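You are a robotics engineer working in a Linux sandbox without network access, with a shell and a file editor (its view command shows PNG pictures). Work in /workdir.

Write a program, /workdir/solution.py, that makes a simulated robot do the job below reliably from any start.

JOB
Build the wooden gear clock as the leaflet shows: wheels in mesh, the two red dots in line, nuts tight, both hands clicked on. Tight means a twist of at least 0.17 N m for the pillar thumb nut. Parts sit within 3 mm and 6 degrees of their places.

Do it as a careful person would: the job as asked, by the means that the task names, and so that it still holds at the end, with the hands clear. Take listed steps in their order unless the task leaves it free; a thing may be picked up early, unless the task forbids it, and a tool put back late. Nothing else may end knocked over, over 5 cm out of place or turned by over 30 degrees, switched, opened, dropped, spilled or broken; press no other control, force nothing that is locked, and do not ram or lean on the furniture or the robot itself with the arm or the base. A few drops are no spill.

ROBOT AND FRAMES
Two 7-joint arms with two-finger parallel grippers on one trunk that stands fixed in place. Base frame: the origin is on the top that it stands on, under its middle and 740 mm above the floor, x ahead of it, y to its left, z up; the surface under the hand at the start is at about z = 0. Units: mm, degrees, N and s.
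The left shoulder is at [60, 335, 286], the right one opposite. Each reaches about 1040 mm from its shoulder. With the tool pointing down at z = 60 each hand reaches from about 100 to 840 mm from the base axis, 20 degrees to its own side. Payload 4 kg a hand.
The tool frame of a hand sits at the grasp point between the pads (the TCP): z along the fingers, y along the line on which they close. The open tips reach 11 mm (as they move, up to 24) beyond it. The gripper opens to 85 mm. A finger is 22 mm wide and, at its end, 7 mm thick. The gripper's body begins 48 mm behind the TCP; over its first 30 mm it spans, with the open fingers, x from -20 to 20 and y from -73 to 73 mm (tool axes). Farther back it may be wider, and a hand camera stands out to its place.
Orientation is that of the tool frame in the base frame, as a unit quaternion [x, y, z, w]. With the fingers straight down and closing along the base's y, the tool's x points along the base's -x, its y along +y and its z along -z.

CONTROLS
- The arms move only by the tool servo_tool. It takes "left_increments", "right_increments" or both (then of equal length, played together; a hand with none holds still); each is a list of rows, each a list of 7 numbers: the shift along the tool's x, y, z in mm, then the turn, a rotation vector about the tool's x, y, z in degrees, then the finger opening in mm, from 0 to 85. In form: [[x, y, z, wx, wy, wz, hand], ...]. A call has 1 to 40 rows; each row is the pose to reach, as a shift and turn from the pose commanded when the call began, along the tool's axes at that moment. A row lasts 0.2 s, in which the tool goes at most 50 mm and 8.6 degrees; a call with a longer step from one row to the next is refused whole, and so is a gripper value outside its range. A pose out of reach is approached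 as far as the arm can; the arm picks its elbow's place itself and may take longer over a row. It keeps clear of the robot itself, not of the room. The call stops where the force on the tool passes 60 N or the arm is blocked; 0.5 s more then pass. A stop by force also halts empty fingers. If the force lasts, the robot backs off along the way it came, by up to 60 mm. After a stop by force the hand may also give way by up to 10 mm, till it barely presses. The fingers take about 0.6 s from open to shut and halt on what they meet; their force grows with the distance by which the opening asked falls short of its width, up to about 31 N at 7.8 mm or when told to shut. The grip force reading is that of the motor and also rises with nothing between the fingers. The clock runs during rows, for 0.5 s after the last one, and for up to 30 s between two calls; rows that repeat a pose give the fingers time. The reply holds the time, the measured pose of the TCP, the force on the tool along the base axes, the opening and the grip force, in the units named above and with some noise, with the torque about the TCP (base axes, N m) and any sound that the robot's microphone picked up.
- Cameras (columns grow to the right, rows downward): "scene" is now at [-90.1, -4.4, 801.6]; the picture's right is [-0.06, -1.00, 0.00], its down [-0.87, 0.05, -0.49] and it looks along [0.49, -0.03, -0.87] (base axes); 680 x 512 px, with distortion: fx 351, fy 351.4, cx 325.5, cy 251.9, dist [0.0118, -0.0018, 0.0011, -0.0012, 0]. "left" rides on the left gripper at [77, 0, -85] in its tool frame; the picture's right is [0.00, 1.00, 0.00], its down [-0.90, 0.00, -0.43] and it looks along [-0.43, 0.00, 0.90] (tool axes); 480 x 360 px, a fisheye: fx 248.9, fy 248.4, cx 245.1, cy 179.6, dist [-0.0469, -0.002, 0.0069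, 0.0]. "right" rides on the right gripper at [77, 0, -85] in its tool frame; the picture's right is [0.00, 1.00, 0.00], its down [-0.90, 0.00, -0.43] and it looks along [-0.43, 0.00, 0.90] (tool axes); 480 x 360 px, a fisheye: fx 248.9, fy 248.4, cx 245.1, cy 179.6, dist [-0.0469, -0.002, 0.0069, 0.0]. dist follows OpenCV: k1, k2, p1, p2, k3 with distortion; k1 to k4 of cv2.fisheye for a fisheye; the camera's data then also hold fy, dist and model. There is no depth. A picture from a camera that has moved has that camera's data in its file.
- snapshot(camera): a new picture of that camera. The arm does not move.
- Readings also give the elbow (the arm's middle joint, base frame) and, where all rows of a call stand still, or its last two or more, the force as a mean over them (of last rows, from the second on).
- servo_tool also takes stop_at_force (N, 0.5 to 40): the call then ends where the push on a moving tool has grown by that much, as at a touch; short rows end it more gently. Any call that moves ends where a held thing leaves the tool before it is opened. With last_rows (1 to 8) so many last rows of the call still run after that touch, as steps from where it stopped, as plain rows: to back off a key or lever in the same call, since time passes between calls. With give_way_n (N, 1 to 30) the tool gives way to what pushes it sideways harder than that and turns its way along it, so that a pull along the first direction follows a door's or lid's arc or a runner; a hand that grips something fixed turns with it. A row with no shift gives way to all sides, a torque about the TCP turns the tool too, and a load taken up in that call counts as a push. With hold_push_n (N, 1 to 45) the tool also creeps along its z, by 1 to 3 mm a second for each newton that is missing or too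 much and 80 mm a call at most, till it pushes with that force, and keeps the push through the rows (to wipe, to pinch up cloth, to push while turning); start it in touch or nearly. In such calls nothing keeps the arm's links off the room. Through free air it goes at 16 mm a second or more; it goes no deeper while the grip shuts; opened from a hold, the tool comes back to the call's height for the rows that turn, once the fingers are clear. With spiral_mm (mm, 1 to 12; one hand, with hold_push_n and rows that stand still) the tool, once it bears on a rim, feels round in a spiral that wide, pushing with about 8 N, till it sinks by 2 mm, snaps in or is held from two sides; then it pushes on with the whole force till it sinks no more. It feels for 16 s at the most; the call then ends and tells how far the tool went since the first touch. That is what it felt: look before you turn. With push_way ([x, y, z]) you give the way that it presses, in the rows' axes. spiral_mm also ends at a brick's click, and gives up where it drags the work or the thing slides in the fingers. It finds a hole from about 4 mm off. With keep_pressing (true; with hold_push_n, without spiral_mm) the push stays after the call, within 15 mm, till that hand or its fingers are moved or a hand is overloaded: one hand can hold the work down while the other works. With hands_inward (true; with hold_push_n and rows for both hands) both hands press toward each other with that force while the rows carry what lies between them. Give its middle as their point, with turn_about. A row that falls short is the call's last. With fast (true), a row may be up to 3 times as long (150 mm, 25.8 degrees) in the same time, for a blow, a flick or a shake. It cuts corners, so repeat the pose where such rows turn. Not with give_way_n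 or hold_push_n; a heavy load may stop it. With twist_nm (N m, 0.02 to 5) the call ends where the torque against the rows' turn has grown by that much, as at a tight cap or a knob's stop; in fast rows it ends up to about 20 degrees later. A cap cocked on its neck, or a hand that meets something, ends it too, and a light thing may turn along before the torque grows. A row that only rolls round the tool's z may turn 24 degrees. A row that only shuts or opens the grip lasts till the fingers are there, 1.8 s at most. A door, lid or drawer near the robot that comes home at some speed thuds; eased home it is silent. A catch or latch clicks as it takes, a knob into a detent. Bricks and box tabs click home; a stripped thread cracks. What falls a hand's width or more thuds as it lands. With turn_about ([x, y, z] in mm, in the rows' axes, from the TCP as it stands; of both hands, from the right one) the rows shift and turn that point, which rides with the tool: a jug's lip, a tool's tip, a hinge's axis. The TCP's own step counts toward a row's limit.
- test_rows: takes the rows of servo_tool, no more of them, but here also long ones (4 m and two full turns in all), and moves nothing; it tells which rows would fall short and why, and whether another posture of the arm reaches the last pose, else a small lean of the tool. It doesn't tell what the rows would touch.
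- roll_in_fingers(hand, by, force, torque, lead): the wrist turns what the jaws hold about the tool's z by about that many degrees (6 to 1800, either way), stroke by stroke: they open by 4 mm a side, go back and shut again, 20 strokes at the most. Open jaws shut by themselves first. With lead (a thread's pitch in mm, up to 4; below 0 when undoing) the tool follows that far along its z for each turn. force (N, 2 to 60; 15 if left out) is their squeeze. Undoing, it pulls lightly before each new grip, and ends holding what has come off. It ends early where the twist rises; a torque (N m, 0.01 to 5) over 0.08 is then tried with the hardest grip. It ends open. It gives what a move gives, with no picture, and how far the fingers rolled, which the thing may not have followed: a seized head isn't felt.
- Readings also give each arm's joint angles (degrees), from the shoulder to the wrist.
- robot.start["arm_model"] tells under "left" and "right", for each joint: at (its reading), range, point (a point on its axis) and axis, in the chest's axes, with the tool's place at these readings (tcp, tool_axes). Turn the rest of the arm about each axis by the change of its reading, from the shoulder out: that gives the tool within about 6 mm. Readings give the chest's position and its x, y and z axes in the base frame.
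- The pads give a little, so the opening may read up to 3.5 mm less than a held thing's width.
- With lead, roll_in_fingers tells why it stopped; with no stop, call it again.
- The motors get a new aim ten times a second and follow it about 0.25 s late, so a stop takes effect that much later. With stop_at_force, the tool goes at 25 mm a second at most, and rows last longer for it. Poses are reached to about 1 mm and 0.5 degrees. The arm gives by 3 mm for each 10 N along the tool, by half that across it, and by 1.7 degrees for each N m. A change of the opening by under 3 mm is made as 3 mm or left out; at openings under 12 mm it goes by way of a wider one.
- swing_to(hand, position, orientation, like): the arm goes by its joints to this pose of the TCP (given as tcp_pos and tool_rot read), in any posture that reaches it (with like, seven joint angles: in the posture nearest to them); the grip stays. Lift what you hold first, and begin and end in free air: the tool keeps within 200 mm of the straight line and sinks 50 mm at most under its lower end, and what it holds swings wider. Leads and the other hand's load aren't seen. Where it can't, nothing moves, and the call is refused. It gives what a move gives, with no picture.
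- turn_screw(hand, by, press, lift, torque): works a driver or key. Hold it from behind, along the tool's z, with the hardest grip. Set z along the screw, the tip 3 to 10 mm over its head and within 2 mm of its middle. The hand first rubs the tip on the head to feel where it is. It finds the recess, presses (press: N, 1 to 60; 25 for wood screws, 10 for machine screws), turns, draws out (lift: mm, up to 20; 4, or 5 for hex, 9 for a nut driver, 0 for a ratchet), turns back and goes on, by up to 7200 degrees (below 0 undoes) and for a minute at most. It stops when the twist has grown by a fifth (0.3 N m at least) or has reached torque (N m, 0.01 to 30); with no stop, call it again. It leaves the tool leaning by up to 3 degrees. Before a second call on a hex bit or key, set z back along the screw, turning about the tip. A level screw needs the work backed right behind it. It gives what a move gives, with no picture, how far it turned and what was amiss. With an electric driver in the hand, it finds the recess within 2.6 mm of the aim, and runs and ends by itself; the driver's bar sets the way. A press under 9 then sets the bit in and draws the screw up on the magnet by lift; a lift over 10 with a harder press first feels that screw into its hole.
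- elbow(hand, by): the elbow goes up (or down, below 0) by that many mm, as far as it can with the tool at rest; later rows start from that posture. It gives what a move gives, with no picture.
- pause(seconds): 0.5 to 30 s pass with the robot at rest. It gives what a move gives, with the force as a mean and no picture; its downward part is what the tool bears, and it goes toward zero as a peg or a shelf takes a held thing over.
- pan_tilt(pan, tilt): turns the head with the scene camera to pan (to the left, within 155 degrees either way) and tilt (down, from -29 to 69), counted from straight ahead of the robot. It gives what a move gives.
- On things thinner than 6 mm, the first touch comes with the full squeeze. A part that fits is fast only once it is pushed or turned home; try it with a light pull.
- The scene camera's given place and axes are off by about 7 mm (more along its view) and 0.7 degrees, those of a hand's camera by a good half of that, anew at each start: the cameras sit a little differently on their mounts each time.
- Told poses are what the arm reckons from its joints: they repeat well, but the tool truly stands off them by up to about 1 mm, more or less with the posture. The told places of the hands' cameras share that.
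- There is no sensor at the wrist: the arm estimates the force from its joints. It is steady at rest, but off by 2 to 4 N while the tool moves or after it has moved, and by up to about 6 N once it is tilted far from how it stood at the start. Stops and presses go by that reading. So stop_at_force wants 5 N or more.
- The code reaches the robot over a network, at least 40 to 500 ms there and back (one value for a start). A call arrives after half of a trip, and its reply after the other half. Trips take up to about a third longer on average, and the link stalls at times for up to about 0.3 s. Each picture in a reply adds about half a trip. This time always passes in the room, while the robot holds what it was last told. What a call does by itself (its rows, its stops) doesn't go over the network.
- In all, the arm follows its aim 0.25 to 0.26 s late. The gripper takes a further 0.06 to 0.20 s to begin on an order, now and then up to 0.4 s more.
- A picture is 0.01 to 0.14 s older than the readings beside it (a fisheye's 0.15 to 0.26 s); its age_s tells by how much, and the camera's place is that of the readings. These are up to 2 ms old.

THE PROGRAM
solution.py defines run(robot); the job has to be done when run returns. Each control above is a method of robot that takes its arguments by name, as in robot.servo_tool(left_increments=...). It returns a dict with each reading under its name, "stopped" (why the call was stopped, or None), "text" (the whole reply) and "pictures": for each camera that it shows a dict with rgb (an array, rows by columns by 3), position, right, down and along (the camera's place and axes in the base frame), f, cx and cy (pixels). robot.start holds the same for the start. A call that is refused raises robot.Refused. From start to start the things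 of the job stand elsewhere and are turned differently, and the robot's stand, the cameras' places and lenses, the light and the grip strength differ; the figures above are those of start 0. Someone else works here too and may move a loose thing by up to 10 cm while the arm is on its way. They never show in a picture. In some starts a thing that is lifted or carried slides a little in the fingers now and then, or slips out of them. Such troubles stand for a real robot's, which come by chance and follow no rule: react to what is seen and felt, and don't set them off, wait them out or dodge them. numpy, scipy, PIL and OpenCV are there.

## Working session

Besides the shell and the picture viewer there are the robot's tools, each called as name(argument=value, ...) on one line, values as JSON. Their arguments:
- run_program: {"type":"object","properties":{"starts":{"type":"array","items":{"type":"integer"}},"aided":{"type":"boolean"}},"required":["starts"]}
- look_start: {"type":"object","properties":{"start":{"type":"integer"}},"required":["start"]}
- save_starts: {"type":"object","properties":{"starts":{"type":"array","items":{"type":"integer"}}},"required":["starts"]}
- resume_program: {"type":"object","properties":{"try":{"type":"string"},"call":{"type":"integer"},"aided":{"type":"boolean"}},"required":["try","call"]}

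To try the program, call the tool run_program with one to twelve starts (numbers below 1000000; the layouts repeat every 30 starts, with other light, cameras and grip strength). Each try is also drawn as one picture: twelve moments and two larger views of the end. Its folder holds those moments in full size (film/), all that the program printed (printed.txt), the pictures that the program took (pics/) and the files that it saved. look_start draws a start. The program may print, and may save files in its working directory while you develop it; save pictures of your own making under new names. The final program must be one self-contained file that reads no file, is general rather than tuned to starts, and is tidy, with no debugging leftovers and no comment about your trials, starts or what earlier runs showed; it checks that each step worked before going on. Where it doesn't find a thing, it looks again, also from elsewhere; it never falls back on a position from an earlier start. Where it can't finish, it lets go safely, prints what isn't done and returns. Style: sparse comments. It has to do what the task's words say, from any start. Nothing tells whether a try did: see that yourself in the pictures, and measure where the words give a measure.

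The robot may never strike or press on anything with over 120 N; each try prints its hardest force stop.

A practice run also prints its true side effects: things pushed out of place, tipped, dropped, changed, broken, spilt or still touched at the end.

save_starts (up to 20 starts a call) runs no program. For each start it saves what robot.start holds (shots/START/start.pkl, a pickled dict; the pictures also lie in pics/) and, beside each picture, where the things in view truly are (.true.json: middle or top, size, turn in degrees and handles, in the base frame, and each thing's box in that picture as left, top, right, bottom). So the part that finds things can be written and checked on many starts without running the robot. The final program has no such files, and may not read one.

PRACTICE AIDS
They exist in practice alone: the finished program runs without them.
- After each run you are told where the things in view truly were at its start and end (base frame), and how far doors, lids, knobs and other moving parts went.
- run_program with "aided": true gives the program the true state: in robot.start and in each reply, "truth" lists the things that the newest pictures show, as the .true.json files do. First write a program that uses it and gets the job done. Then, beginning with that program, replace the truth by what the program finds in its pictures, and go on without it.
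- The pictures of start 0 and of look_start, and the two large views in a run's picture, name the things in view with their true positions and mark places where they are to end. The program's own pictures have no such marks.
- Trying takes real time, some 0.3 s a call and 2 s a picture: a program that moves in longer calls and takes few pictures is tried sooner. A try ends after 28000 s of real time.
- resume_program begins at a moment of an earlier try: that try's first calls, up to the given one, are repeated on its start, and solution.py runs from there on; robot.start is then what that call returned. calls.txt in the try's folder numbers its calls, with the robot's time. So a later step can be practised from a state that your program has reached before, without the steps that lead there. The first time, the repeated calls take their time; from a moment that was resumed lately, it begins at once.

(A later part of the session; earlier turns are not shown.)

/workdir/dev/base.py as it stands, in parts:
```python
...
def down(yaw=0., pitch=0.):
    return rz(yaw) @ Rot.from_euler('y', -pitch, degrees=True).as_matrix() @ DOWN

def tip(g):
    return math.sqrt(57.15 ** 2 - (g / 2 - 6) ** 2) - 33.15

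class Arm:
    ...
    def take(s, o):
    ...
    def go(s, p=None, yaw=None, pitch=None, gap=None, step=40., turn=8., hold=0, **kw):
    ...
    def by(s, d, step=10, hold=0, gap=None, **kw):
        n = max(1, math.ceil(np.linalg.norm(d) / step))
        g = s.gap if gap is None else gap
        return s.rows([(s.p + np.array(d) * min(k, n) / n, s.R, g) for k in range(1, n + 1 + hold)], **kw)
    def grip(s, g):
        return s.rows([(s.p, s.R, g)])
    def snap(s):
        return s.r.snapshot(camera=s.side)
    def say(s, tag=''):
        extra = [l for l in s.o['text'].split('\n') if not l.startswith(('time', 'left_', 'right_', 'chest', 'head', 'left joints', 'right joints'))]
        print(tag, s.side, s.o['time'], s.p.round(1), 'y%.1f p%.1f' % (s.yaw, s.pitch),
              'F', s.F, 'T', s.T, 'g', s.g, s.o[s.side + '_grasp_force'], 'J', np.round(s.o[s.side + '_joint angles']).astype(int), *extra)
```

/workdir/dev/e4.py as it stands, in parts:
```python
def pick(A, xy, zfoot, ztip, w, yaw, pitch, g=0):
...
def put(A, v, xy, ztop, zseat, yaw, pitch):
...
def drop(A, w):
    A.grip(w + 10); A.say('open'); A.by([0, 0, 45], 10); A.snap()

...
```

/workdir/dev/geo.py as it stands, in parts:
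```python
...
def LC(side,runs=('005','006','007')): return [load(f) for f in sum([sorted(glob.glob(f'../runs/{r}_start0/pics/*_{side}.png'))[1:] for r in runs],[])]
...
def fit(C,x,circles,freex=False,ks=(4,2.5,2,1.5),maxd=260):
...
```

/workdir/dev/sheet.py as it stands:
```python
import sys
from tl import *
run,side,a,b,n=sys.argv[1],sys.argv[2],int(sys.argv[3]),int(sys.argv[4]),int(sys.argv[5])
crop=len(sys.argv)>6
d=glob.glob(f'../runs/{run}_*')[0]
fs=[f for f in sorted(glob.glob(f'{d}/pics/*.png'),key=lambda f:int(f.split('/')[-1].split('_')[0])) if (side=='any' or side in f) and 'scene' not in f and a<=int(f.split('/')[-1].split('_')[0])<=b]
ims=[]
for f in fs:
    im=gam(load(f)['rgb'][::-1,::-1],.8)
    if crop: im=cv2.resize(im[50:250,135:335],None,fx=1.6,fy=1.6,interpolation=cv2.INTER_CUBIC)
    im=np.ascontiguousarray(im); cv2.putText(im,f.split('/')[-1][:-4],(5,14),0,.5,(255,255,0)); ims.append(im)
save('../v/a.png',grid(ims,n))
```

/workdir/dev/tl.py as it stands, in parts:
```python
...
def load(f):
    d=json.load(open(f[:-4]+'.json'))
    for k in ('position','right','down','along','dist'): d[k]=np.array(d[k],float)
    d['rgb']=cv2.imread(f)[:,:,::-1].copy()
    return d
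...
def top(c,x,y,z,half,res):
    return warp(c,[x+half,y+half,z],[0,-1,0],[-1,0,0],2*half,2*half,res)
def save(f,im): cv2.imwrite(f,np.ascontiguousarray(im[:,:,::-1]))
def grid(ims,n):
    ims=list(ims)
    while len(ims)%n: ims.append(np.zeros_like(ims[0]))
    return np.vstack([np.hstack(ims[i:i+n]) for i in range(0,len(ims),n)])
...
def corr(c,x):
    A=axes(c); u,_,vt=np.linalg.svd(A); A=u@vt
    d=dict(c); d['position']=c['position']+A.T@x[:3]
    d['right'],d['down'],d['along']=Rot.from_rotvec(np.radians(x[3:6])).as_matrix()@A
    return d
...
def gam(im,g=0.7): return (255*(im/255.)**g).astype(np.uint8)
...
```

View /workdir/v/a.png

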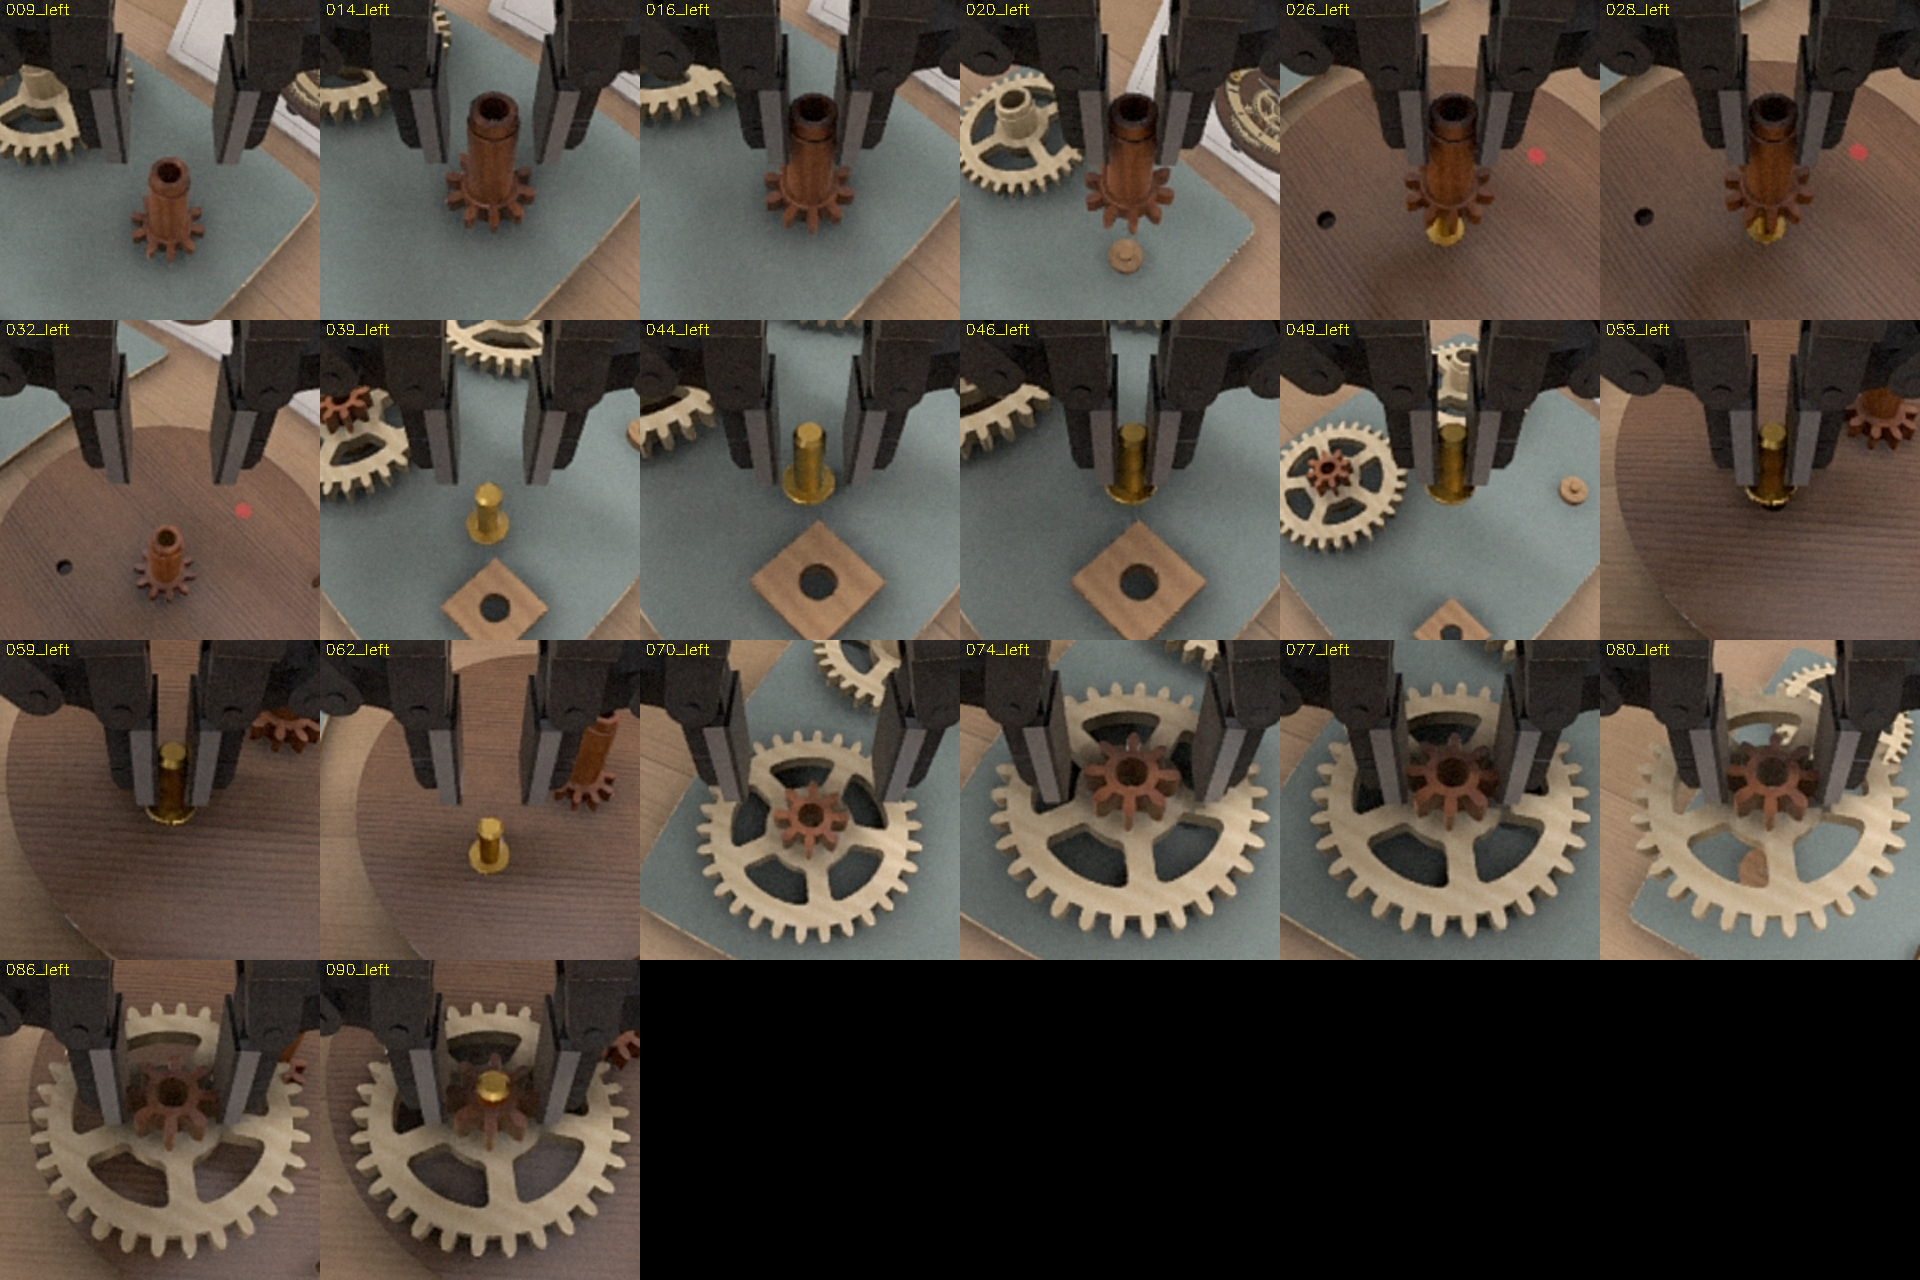

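```bash
cd /workdir/dev && tail -3 ../runs/008_start0/calls.txt; stat -c '%y %n' ../runs/008_start0/solution.py ../runs/008_start0/film.png ../runs/008_start0/pics/009_left.png ../runs/008_start0/pics/090_left.png; sed -n '1,/^def run/p' e4.py | head -n -1 > pp.py; cat > e5.py <<'EOF'
def run(robot):
    L, R = Arm(robot, 'left'), Arm(robot, 'right')
    L.gap = 0
    drop(L, 29)
    v = pick(L, [405.5, 350.3], 20, 33, 25, 45, 0)
    put(L, v, [306.05, 42.13], 85, 42, 45, 0); drop(L, 25)
    L.go([350, 200, 200])
    p0 = L.p.copy()
    for i in range(4):
        L.take(robot.pause(seconds=1)); print('rest', (L.p - p0).round(1), round(L.yaw, 2))
    for d in ([.2, 0, 0], [-.2, 0, 0], [0, 0, -1]):
        out = []
        for i in range(8):
            L.by(d); out.append((L.p - p0).round(1).tolist())
        print(d, out)
    L.go([400, 350, 300], 0)
    R.go([330, 41, 150], 0); R.snap()
    R.go([330, 20, 150], -45); R.snap()
    R.go([304, 20, 150], -90); R.snap()
    R.go([304, 41, 150], -150); R.snap()
EOF
cat base.py pp.py e5.py > ../solution.py
```

```text
74 79.2 s servo_tool
75 83.2 s servo_tool
76 83.4 s snapshot
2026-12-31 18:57:10.380092115 +0000 ../runs/008_start0/solution.py
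1970-01-01 00:00:00.000000000 +0000 ../runs/008_start0/film.png
1970-01-01 00:00:00.000000000 +0000 ../runs/008_start0/pics/009_left.png
1970-01-01 00:00:00.000000000 +0000 ../runs/008_start0/pics/090_left.png
```

resume_program(try="008_start0", call=89)

```text
refused: call: 1 to 76 in that try
```

resume_program(try="008_start0", call=76)

```text
start 0: the program ran to its end; ended at 164 s after 67 calls; force stops 0; side effects: none; picture: runs/009_start0/film.png
truly, at the start (base frame, mm): walnut back plate middle [304.0, 41.0, 35.0], turned -94.0 degrees; brass arbor pin middle [290.0, 259.0, 30.0], turned 39.0 degrees; cannon pinion middle [392.0, 240.0, 44.0], turned -91.0 degrees; minute wheel middle [282.0, 352.0, 30.0], turned -91.0 degrees; hour wheel middle [404.0, 349.0, 38.0], turned -91.0 degrees; chapter ring middle [403.0, -225.0, 23.0], turned -90.0 degrees; ring pillar middle [221.0, -156.0, 24.0], turned 38.0 degrees; ring pillar middle [248.0, -205.0, 27.0], turned -90.0 degrees; ring pillar middle [248.0, -285.0, 27.0], turned -90.0 degrees; pillar thumb nut middle [265.0, -170.0, 18.0], turned 178.0 degrees; pillar thumb nut middle [248.0, -245.0, 21.0], turned -90.0 degrees; pillar thumb nut middle [237.0, -373.0, 6.0], turned 92.0 degrees; short black pointer middle [388.0, -199.0, 23.0], turned -90.0 degrees; long black pointer middle [404.0, -251.0, 23.0], turned -90.0 degrees; gear clock leaflet middle [593.0, 129.0, 133.0], turned -88.0 degrees; chapter ring board middle [363.0, -225.0, 12.0], turned -90.0 degrees
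truly, at the end (base frame, mm): walnut back plate middle [304.0, 41.0, 35.0], turned -94.0 degrees; brass arbor pin middle [265.0, 87.0, 41.0], turned -8.0 degrees; cannon pinion middle [304.0, 41.0, 59.0], turned -87.0 degrees; minute wheel middle [265.0, 87.0, 43.0], turned -116.0 degrees; hour wheel middle [305.0, 41.0, 60.0], turned -91.0 degrees; chapter ring middle [403.0, -225.0, 23.0], turned -90.0 degrees; ring pillar middle [221.0, -156.0, 24.0], turned 38.0 degrees; ring pillar middle [248.0, -205.0, 27.0], turned -90.0 degrees; ring pillar middle [248.0, -285.0, 27.0], turned -90.0 degrees; pillar thumb nut middle [265.0, -170.0, 18.0], turned 178.0 degrees; pillar thumb nut middle [248.0, -245.0, 21.0], turned -90.0 degrees; pillar thumb nut middle [237.0, -373.0, 6.0], turned 92.0 degrees; short black pointer middle [388.0, -199.0, 23.0], turned -90.0 degrees; long black pointer middle [404.0, -251.0, 23.0], turned -90.0 degrees; wheel rack middle [343.0, 305.0, 13.0], turned -91.0 degrees; gear clock leaflet middle [593.0, 129.0, 133.0], turned -88.0 degrees
open left 84.5 [270.3  87.   65.6] y0.3 p-8.1 F [-0.9  1.4  1.5] T [-0.36 -0.14  0.05] g 38.7 0.0 J [ 22  34 -29 122  17  34 117]
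   fine 0 [-0.7   0.9   0.37] 0.03 0.04
   fine 1 [-0.1  -0.2   0.07] 0.03 0.04
   fine 2 [ 0.   -0.1   0.07] 0.03 -0.45
   fine 0 [ 0.2  -0.1  -0.53] 0.03 0.04
   fine 1 [ 0.4  -0.1  -0.23] 0.03 0.15
   fine 2 [-0.6  -0.1   0.67] 0.03 0.15
at left 98.5 [404.9 350.2  57.3] y45.0 p0.1 F [-0.3  1.6 -1.1] T [-0.34 -0.05 -0.04] g 36.0 0.1 J [-13  31 -13 124  15  26 124]
grip left 99.9 [405.  350.1  57.3] y45.0 p0.1 F [-0.5  1.9 -0.8] T [-0.38 -0.1  -0.05] g 22.8 30.7 J [-13  31 -13 124  15  26 124]
lift left 101.8 [405.7 350.9  81.8] y45.0 p0.1 F [ 0.8 -0.2 -1.7] T [-0.1   0.12 -0.13] g 22.8 30.6 J [-15  28 -15 123  13  31 125]
   fine 0 [ 0.45  0.57 -0.  ] 0.13 -0.04
   fine 1 [ 0.25 -0.63 -0.2 ] 0.13 -0.04
   fine 2 [ 0.35  0.67 -0.  ] 0.13 -0.04
hover left 109.3 [306.1  42.5 125.3] y45.1 p-0.0 F [-0.7  1.  -0.6] T [-0.21 -0.18  0.14] g 22.8 30.5 J [ 32  26 -23 114  15  42  71]
in left 111.8 [306.1  41.9 117.1] y45.0 p0.0 F [0.7 0.1 0.6] T [-0.13  0.07  0.1 ] g 22.8 30.9 J [ 32  27 -23 114  15  42  70]
seat left 118.2 [306.2  41.8  79.2] y45.0 p0.0 F [-0.9  1.6  2.2] T [-0.3  -0.14 -0.05] g 22.8 30.6 J [ 34  32 -20 116  18  36  68] stopped in row 28 (left hand): the force on the tool changed by as much as was asked; the commanded pose now lies on the row's line, as far along as the tool got
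foot [306.2  42.4  41.9]
open left 119.5 [306.2  41.8  79.2] y45.0 p0.0 F [-0.9  1.6  1.9] T [-0.33 -0.17 -0.05] g 35.1 0.2 J [ 34  32 -20 116  18  36  68]
rest [-0.1 -0.4 -0.3] 45.03
rest [-0.1 -0.4 -0.3] 45.03
rest [-0.1 -0.4 -0.3] 45.03
rest [-0.1 -0.4 -0.3] 45.03
[0.2, 0, 0] [[1.0, -0.2, -0.1], [0.9, -0.2, -0.1], [0.9, -0.2, -0.1], [0.9, -0.2, -0.1], [0.9, -0.2, -0.1], [0.9, -0.2, -0.1], [0.9, -0.2, -0.1], [1.9, -0.6, -0.3]]
[-0.2, 0, 0] [[1.7, -0.6, -0.1], [1.6, -0.6, -0.2], [1.6, -0.6, -0.2], [1.7, -0.6, -0.2], [0.8, -0.5, -0.3], [1.0, -0.5, -0.5], [1.0, -0.5, -0.4], [1.0, -0.5, -0.4]]
[0, 0, -1] [[-0.1, -0.2, -1.6], [-0.2, -0.3, -2.6], [0.9, -0.4, -3.6], [0.5, -0.4, -4.3], [0.5, -0.3, -5.1], [0.5, -0.3, -6.1], [0.5, 0.0, -7.3], [0.6, -0.4, -8.3]]
```

```bash
ls /workdir/runs
```

```text
002_start1
004_start0
005_start0
006_start0
007_start0
008_start0
009_start0
```

```bash
cd /workdir/dev && export OMP_NUM_THREADS=1 OPENBLAS_NUM_THREADS=1; python3 -c "
from geo import *
x=np.load('he0_right.npy')
R=[load(f) for f in sorted(glob.glob('../runs/009_start0/pics/*_right.png'))[-4:]]
cs=[('rim',[304,41,31,112],(0,1)),('dot',[370,36.5,31,5])]
x,P=fit(R,x,cs,False,maxd=300)
D=[corr(c,x) for c in R]
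ims=[gam(top(c,*P[0,:2],z,120,2)) for z in (70,) for c in D]
a0=np.arctan2(*(P[1,:2]-P[0,:2])[::-1]); print(np.degrees(a0))
S=[P[0,:2]+92.5*np.array([np.cos(a0-np.radians(k)),np.sin(a0-np.radians(k))]) for k in (45,165,285)]; print(np.round(S,2))
row=[]
for s in S:
    for c in D:
        im=gam(top(c,*s,69.5,8,10)).copy(); cv2.circle(im,(80,80),20,(255,0,0)); row.append(im)
save('../v/a.png',np.vstack([grid(ims,4),grid(row,12)]))
R=LC('right',('006','007'))[:18]
h=lambda k:[402.8+92.5*np.cos(np.radians(k)),-225.65-92.5*np.sin(np.radians(k)),26,3.7]
cs=[('h45',h(45)),('h165',h(165)),('h285',h(285)),('short',[371,-199.8,26,15.2],(0,1)),('short in',[371,-199.8,26,11],(0,1)),('long',[371,-251.4,26,10.8],(0,1)),('pil',[221,-156.5,36,3.7]),('pil',[248,-205.5,39,3.7]),('pil',[248,-285.5,39,3.7]),('nut',[265,-170.5,23,3]),('nut',[248,-245.5,26,3]),('nut',[237,-373.5,11,3])]
x,P=fit(R,x,cs,False,maxd=300,ks=(3,2,1.5))
d=P[:3,:2]-P[:3,:2].mean(0); print(P[:3,:2].mean(0),np.linalg.norm(d,axis=1),np.degrees(np.arctan2(-d[:,1],d[:,0])))
"
```

```text
rim            [304.57  40.26  32.62 110.82] 4 0.17
dot            [369.67  35.91  32.6    4.9 ] 4 0.13
-3.8241880586973274
[[365.47 -29.37]
 [213.83  22.33]
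 [334.42 127.81]]
h45            [ 467.97 -290.81   26.43    3.25] 11 0.23
h165           [ 313.76 -249.85   25.88    3.41] 14 0.27
h285           [ 426.83 -136.29   25.4     3.38] 15 0.23
short          [ 371.02 -200.26   25.96   15.13] 15 0.49
short in       [ 371.39 -199.76   28.4     7.97] 15 0.36
long           [ 370.99 -251.68   25.55   11.76] 14 0.29
pil            [ 220.65 -157.07   35.73    3.4 ] 6 0.34
pil            [ 247.72 -205.73   38.21    3.3 ] 12 0.23
pil            [ 247.7  -285.98   37.96    3.29] 11 0.21
nut            [ 264.77 -170.97   22.73    3.06] 11 0.28
nut            [ 247.82 -245.9    25.82    3.08] 12 0.26
nut            [ 237.02 -373.81   10.18    3.11] 5 0.16
[ 402.85512799 -225.65051861] [92.11857604 92.32311001 92.52366803] [ 45.01985736 164.80261228 -74.97919567]
```

View /workdir/v/a.png

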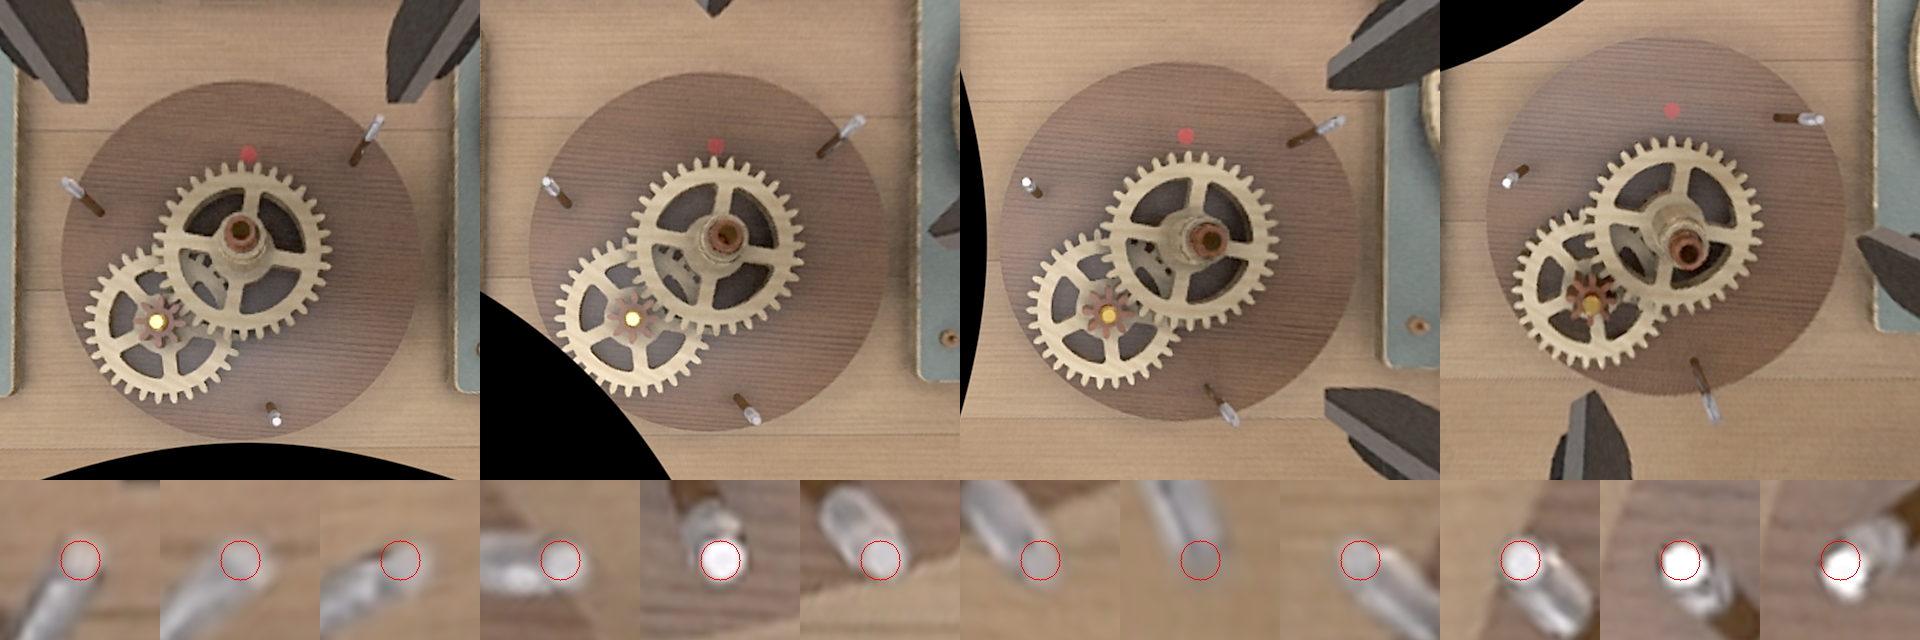

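```bash
cd /workdir/dev && cat > pp.py <<'EOF'
def pick(A, xy, zfoot, ztip, w, yaw, pitch, g=0):
    R = down(yaw, pitch)
    low = np.array([*xy, ztip + 11 * abs(math.sin(math.radians(pitch)))])
    p = low - R[:, 2] * tip(w)
    A.go([*A.p[:2], max(A.p[2], 125)])
    A.go([*p[:2], 125], yaw, pitch, gap=w + 10)
    A.go(p + [0, 0, 35], yaw, pitch)
    A.go(p, yaw, pitch, step=8, hold=1); A.say('at'); print(p.round(1)); A.snap()
    A.grip(g); A.say('grip')
    v = A.R.T @ (np.array([*xy, zfoot]) - A.p); v[1] = 0
    A.by([0, 0, 25], 5)
    A.go([*A.p[:2], 135]); A.snap()
    return v

def put(A, v, xy, ztop, zseat, yaw, pitch, f=6):
    p = np.array([*xy, ztop + 3]) - down(yaw, pitch) @ v
    A.go([*p[:2], max(135, p[2] + 10)], yaw, pitch)
    A.go(p, yaw, pitch, step=10); A.go(p, yaw, pitch); A.say('hover'); print((A.p - p).round(1)); A.snap()
    A.by([0, 0, zseat - ztop - 6], 1.5, stop_at_force=f); A.say('seat')
    print('foot', (A.p + A.R @ v).round(1)); A.snap()

def drop(A, w):
    A.grip(w + 8); A.by([0, 0, 45], 10); A.snap()
S = [[365.47, -29.37], [213.83, 22.33], [334.42, 127.81]]
EOF
cat > e6.py <<'EOF'
def run(robot):
    L, R = Arm(robot, 'left'), Arm(robot, 'right')
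    R.yaw = -150
    R.go([304, -100, 150], -20)
    for xy, z, yaw, pitch, s in (([220.65, -157.07], 12, 10, -5, 2), ([247.72, -205.73], 15, 0, -6, 1), ([247.7, -285.98], 15, -15, -13, 0)):
        v = pick(R, xy, z, z + 9, 17, yaw, pitch)
        put(R, v, S[s], 70, 31, -10, pitch); drop(R, 17)
    k = 105
    at = lambda c, a: np.array(c) + 92.25 * np.array([math.cos(math.radians(a)), math.sin(math.radians(a))])
    v = pick(R, at([402.85, -225.65], -k), 20, 16, 24, 90 - k, 0)
    put(R, v, at([304.57, 40.26], -k - 3.9), 70, 55, 90 - k - 3.9, 0); drop(R, 24)
    v = pick(R, [264.77, -170.97], 12, 14.5, 22, 0, 0)
    put(R, v, S[0], 70, 62, 0, 0)
EOF
cat base.py pp.py e6.py > ../solution.py; tail -1 ../runs/009_start0/calls.txt
```

```text
143 163.9 s snapshot
```

resume_program(try="009_start0", call=143)

```text
start 0: the program ran to its end; ended at 288 s after 88 calls; force stops 0; side effects: gc nut0 is still touched; picture: runs/010_start0/film.png
truly, at the start (base frame, mm): walnut back plate middle [304.0, 41.0, 35.0], turned -94.0 degrees; brass arbor pin middle [290.0, 259.0, 30.0], turned 39.0 degrees; cannon pinion middle [392.0, 240.0, 44.0], turned -91.0 degrees; minute wheel middle [282.0, 352.0, 30.0], turned -91.0 degrees; hour wheel middle [404.0, 349.0, 38.0], turned -91.0 degrees; chapter ring middle [403.0, -225.0, 23.0], turned -90.0 degrees; ring pillar middle [221.0, -156.0, 24.0], turned 38.0 degrees; ring pillar middle [248.0, -205.0, 27.0], turned -90.0 degrees; ring pillar middle [248.0, -285.0, 27.0], turned -90.0 degrees; pillar thumb nut middle [265.0, -170.0, 18.0], turned 178.0 degrees; pillar thumb nut middle [248.0, -245.0, 21.0], turned -90.0 degrees; pillar thumb nut middle [237.0, -373.0, 6.0], turned 92.0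 degrees; short black pointer middle [388.0, -199.0, 23.0], turned -90.0 degrees; long black pointer middle [404.0, -251.0, 23.0], turned -90.0 degrees; gear clock leaflet middle [593.0, 129.0, 133.0], turned -88.0 degrees; chapter ring board middle [363.0, -225.0, 12.0], turned -90.0 degrees
truly, at the end (base frame, mm): walnut back plate middle [305.0, 41.0, 35.0], turned -94.0 degrees; brass arbor pin middle [265.0, 87.0, 41.0], turned -8.0 degrees; cannon pinion middle [305.0, 41.0, 59.0], turned -87.0 degrees; minute wheel middle [265.0, 87.0, 43.0], turned -116.0 degrees; hour wheel middle [305.0, 41.0, 60.0], turned -91.0 degrees; chapter ring middle [305.0, 41.0, 58.0], turned -94.0 degrees; ring pillar middle [334.0, 129.0, 43.0], turned 19.0 degrees; ring pillar middle [214.0, 24.0, 43.0], turned -100.0 degrees; ring pillar middle [365.0, -28.0, 43.0], turned -86.0 degrees; pillar thumb nut middle [366.0, -28.0, 72.0], turned 179.0 degrees; pillar thumb nut middle [248.0, -245.0, 21.0], turned -90.0 degrees; pillar thumb nut middle [237.0, -373.0, 6.0], turned 92.0 degrees; short black pointer middle [388.0, -199.0, 23.0], turned -90.0 degrees; long black pointer middle [404.0, -251.0, 23.0], turned -90.0 degrees; chapter ring board middle [363.0, -225.0, 12.0], turned -90.0 degrees; gear clock leaflet middle [593.0, 129.0, 133.0], turned -88.0 degrees
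114  30  38  79] stopped in row 30 (right hand): the force on the tool changed by as much as was asked; the commanded pose now lies on the row's line, as far along as the tool got
foot [214.5  22.8  30.6]
at right 226.9 [ 252.8 -287.8   49.8] y-14.9 p-13.0 F [-0.1  2.3  1.4] T [-0.39 -0.09  0.11] g 27.9 0.0 J [-25  35 -41 139  34  30 120]
[ 252.9 -287.4   49.8]
grip right 228.2 [ 252.9 -287.8   49.9] y-14.9 p-12.9 F [0.1 2.  1.6] T [-0.37 -0.07  0.1 ] g 17.7 30.6 J [-25  35 -41 139  34  30 120]
hover right 235.7 [370.8 -29.4 108.5] y-9.9 p-12.9 F [ 0.4  1.3 -0.4] T [-0.26  0.05  0.04] g 17.7 30.3 J [  9  46 -48  96  25  59 107]
[-0.1  0.9  0.6]
seat right 242.7 [370.8 -30.   65.5] y-9.9 p-12.9 F [1.1 3.  1.7] T [-0.47  0.05  0.16] g 17.7 31.1 J [ 10  50 -45  98  28  54 106] stopped in row 30 (right hand): the force on the tool changed by as much as was asked; the commanded pose now lies on the row's line, as far along as the tool got
foot [365.4 -29.1  30.6]
at right 253.4 [ 378.8 -314.2   39.4] y-14.9 p0.1 F [ 0.7  1.5 -1.7] T [-0.27  0.12 -0.03] g 33.6 0.1 J [-23  37 -34 129  47  27 115]
[ 379.  -314.8   39.7]
grip right 254.7 [ 379.  -314.3   39.7] y-14.9 p0.1 F [0.3 1.8 0.4] T [-0.29  0.15 -0.04] g 26.1 31.1 J [-23  36 -34 129  47  27 115]
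hover right 263.5 [275.3 -47.4  92.6] y-19.2 p-0.3 F [ 0.1  1.6 -0.8] T [-0.38  0.08 -0.14] g 26.1 31.2 J [ 22  33 -42 120  34  40  74]
[ 0.7 -0.4 -0.1]
seat right 267.4 [275.  -46.7  74.4] y-19.1 p0.1 F [-0.1  1.3  1.1] T [-0.33 -0.02  0.06] g 26.1 31.0 J [ 25  35 -39 121  37  37  72] stopped in row 14 (right hand): the force on the tool changed by as much as was asked; the commanded pose now lies on the row's line, as far along as the tool got
foot [275.  -46.9  54.7]
at right 277.0 [ 264.7 -170.5   38.4] y-0.1 p-0.0 F [ 1.   2.8 -0.7] T [-0.42  0.02  0.03] g 31.5 0.0 J [ 14  33 -32 140  57  20  84]
[ 264.8 -171.    38.3]
grip right 278.3 [ 264.8 -170.5   38.6] y-0.1 p0.1 F [ 1.1  3.1 -0.4] T [-0.45  0.01  0.02] g 21.9 30.9 J [ 14  33 -32 140  57  20  84]
hover right 285.2 [366.4 -28.8  99.7] y-0.2 p0.0 F [-1.1  1.8 -1. ] T [-0.5  -0.16 -0.12] g 21.9 30.1 J [ 14  41 -47 106  39  51 100]
[0.8 0.6 0.1]
seat right 287.6 [366.  -28.7  93.1] y-0.2 p0.1 F [-0.4  2.7  0.1] T [-0.62 -0.05 -0.08] g 21.9 31.4 J [ 14  42 -46 106  39  50  99] stopped in row 7 (right hand): the force on the tool changed by as much as was asked; the commanded pose now lies on the row's line, as far along as the tool got
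foot [366.  -28.8  66.5]
```

```bash
cd /workdir/dev; python3 sheet.py 010 right 1 400 6; tail -1 ../runs/010_start0/calls.txt; python3 -c "
import cv2
im=cv2.imread('../v/a.png'); cv2.imwrite('../v/a.png',cv2.resize(im[360:],None,fx=.66,fy=.66,interpolation=cv2.INTER_AREA))"
```

```text
231 287.7 s snapshot
```

View /workdir/v/a.png

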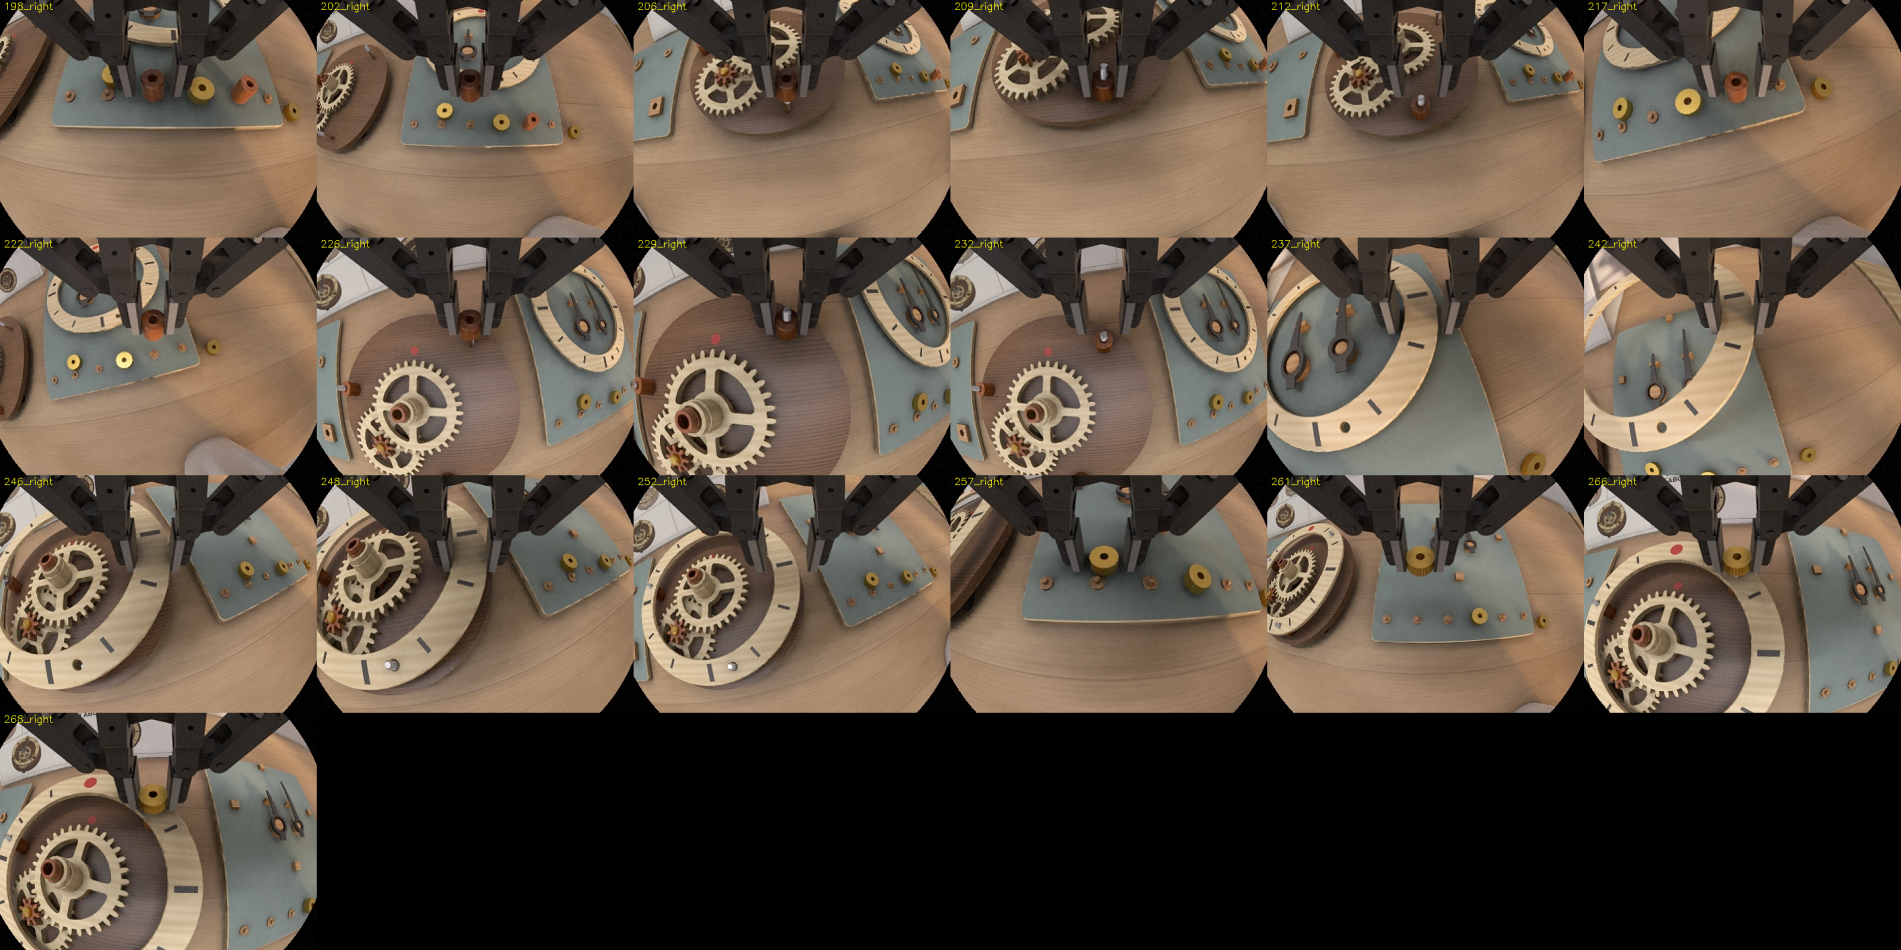

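```bash
cd /workdir/dev && cat > e7.py <<'EOF'
def run(robot):
    L, R = Arm(robot, 'left'), Arm(robot, 'right')
    R.gap = 0
    for i in range(8):
        o = robot.roll_in_fingers(hand='right', by=360, force=15, torque=0.25, lead=1.0)
        R.take(o); R.say('roll'); print([k for k in o if k not in robot.start], o['stopped'])
        R.snap()
        print([t for t in R.snap()['truth'] if 'nut' in t['name'] and t['centre'][2] > 50])
        if o['stopped'] or 'tight' in o['text'] or 'twist' in o['text']: break
EOF
cat base.py pp.py e7.py > ../solution.py
```

```text
(no output)
```

resume_program(try="010_start0", call=231, aided=true)

```text
start 0: the program ran to its end; ended at 485 s after 21 calls; force stops 0; side effects: none; picture: runs/011_start0/film.png
truly, at the start (base frame, mm): walnut back plate middle [304.0, 41.0, 35.0], turned -94.0 degrees; brass arbor pin middle [290.0, 259.0, 30.0], turned 39.0 degrees; cannon pinion middle [392.0, 240.0, 44.0], turned -91.0 degrees; minute wheel middle [282.0, 352.0, 30.0], turned -91.0 degrees; hour wheel middle [404.0, 349.0, 38.0], turned -91.0 degrees; chapter ring middle [403.0, -225.0, 23.0], turned -90.0 degrees; ring pillar middle [221.0, -156.0, 24.0], turned 38.0 degrees; ring pillar middle [248.0, -205.0, 27.0], turned -90.0 degrees; ring pillar middle [248.0, -285.0, 27.0], turned -90.0 degrees; pillar thumb nut middle [265.0, -170.0, 18.0], turned 178.0 degrees; pillar thumb nut middle [248.0, -245.0, 21.0], turned -90.0 degrees; pillar thumb nut middle [237.0, -373.0, 6.0], turned 92.0 degrees; short black pointer middle [388.0, -199.0, 23.0], turned -90.0 degrees; long black pointer middle [404.0, -251.0, 23.0], turned -90.0 degrees; gear clock leaflet middle [593.0, 129.0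, 133.0], turned -88.0 degrees; chapter ring board middle [363.0, -225.0, 12.0], turned -90.0 degrees
truly, at the end (base frame, mm): walnut back plate middle [304.0, 41.0, 35.0], turned -94.0 degrees; brass arbor pin middle [265.0, 87.0, 41.0], turned -9.0 degrees; cannon pinion middle [304.0, 41.0, 59.0], turned -87.0 degrees; minute wheel middle [265.0, 87.0, 43.0], turned -116.0 degrees; hour wheel middle [305.0, 41.0, 60.0], turned -91.0 degrees; chapter ring middle [305.0, 41.0, 58.0], turned -94.0 degrees; ring pillar middle [335.0, 128.0, 43.0], turned 18.0 degrees; ring pillar middle [214.0, 25.0, 43.0], turned -100.0 degrees; ring pillar middle [365.0, -28.0, 43.0], turned -86.0 degrees; pillar thumb nut middle [365.0, -29.0, 66.0], turned 171.0 degrees; pillar thumb nut middle [248.0, -245.0, 21.0], turned -90.0 degrees; pillar thumb nut middle [237.0, -373.0, 6.0], turned 92.0 degrees; short black pointer middle [388.0, -199.0, 23.0], turned -90.0 degrees; long black pointer middle [404.0, -251.0, 23.0], turned -90.0 degrees; chapter ring board middle [363.0, -225.0, 12.0], turned -90.0 degrees; gear clock leaflet middle [593.0, 129.0, 133.0], turned -88.0 degrees
, 71.0], 'size': [22.0, 22.0, 11.0], 'yaw': 179.0, 'tilt': 0, 'foot_top_z': [66.0, 77.0]}]
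roll right 342.0 [364.7 -29.1  91.1] y179.7 p0.1 F [-0.6  2.7 -0.5] T [-0.55 -0.22 -0.12] g 32.7 0.0 J [ 47  32   4 108  -4  40 -41] fingers rolled: 360.0 strokes: 4
['left_mean force', 'right_mean force', 'fingers rolled', 'strokes'] None
[{'name': 'pillar thumb nut', 'centre': [365.0, -28.0, 70.0], 'size': [22.0, 22.0, 11.0], 'yaw': 179.0, 'tilt': 0, 'foot_top_z': [65.0, 76.0]}]
roll right 374.3 [364.7 -29.2  90.5] y179.4 p0.2 F [ 0.6  2.1 -1.5] T [-0.35  0.11 -0.16] g 32.7 0.0 J [ 46  32   3 108  -4  40 -41] fingers rolled: 360.0 strokes: 4
['left_mean force', 'right_mean force', 'fingers rolled', 'strokes'] None
[{'name': 'pillar thumb nut', 'centre': [365.0, -28.0, 69.0], 'size': [22.0, 22.0, 11.0], 'yaw': 178.0, 'tilt': 0, 'foot_top_z': [64.0, 75.0]}]
roll right 406.3 [365.1 -29.2  89.6] y179.2 p0.5 F [-0.9  2.2 -1.4] T [-0.42 -0.11 -0.27] g 32.7 0.1 J [ 46  32   3 108  -4  39 -41] fingers rolled: 360.0 strokes: 4
['left_mean force', 'right_mean force', 'fingers rolled', 'strokes'] None
[{'name': 'pillar thumb nut', 'centre': [365.0, -28.0, 68.0], 'size': [22.0, 22.0, 11.0], 'yaw': 178.0, 'tilt': 0, 'foot_top_z': [63.0, 74.0]}]
roll right 438.7 [365.  -28.8  88.6] y179.2 p0.4 F [ 0.9  2.4 -0.7] T [-0.41  0.15 -0.16] g 32.7 0.1 J [ 46  32   3 108  -4  39 -42] fingers rolled: 360.0 strokes: 4
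['left_mean force', 'right_mean force', 'fingers rolled', 'strokes'] None
[{'name': 'pillar thumb nut', 'centre': [365.0, -28.0, 67.0], 'size': [22.0, 22.0, 11.0], 'yaw': 178.0, 'tilt': 0, 'foot_top_z': [62.0, 73.0]}]
roll right 470.8 [364.  -29.6  87.8] y179.1 p0.0 F [0.6 2.  0. ] T [-0.43 -0.02 -0.15] g 32.7 0.0 J [ 46  32   2 109  -4  38 -41] fingers rolled: 360.0 strokes: 4
['left_mean force', 'right_mean force', 'fingers rolled', 'strokes'] None
[{'name': 'pillar thumb nut', 'centre': [365.0, -28.0, 66.0], 'size': [22.0, 22.0, 11.0], 'yaw': -180.0, 'tilt': 0, 'foot_top_z': [61.0, 72.0]}]
roll right 484.1 [363.5 -29.3  87.8] y148.8 p0.8 F [ 1.9  3.4 -0.6] T [-0.58  0.31 -0.21] g 33.6 0.1 J [ 52  32  11 109 -11  39 -65] fingers rolled: 22.0 strokes: 2 stopped: the twist at the wrist rose to the torque asked for
['left_mean force', 'right_mean force', 'fingers rolled', 'strokes'] the twist at the wrist rose to the torque asked for
[{'name': 'pillar thumb nut', 'centre': [365.0, -29.0, 66.0], 'size': [22.0, 22.0, 11.0], 'yaw': 171.0, 'tilt': 0, 'foot_top_z': [61.0, 72.0]}]
```

```bash
cd /workdir/dev && tail -4 ../runs/011_start0/calls.txt; head -3 ../runs/011_start0/printed.txt | cut -c1-250; cat > e8.py <<'EOF'
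def tr(R):
    T = R.snap()['truth']
    return [(t['name'][:8], t['centre'], t['yaw']) for t in T if ('nut' in t['name'] and t['centre'][2] > 50) or 'plate' in t['name']]
def run(robot):
    L, R = Arm(robot, 'left'), Arm(robot, 'right')
    R.yaw -= 360
    R.go([365.4, -29.3, 87.5], -180, 0, gap=32); R.say()
    R.grip(0); R.say()
    def roll(a, n, **kw):
        rows = [[0, 0, 0, 0, 0, a * min(k, n) / n, 0] for k in range(1, n + 3)]
        R.take(robot.servo_tool(right_increments=rows, **kw))
        print('yaw %.1f' % R.yaw, 'Tz', R.T[2], 'F', R.F, R.g, tr(R), R.o['stopped'], [l for l in R.o['text'].split('\n') if 'sound' in l or 'hear' in l])
    for i in range(3): roll(-5, 2)
    for i in range(20): roll(4, 2)
EOF
cat base.py pp.py e8.py > ../solution.py
```

```text
249 471.2 s snapshot
250 484.1 s roll_in_fingers
251 484.2 s snapshot
252 484.4 s snapshot
roll right 310.0 [364.9 -28.9  91.8] y179.7 p0.1 F [ 0.6  2.4 -0.4] T [-0.52  0.14 -0.08] g 32.7 0.0 J [ 46  32   2 108  -2  40 -43] fingers rolled: 360.0 strokes: 3
['left_mean force', 'right_mean force', 'fingers rolled', 'strokes'] None
[{'name': 'pillar thumb nut', 'centre': [366.0, -28.0, 71.0], 'size': [22.0, 22.0, 11.0], 'yaw': 179.0, 'tilt': 0, 'foot_top_z': [66.0, 77.0]}]
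```

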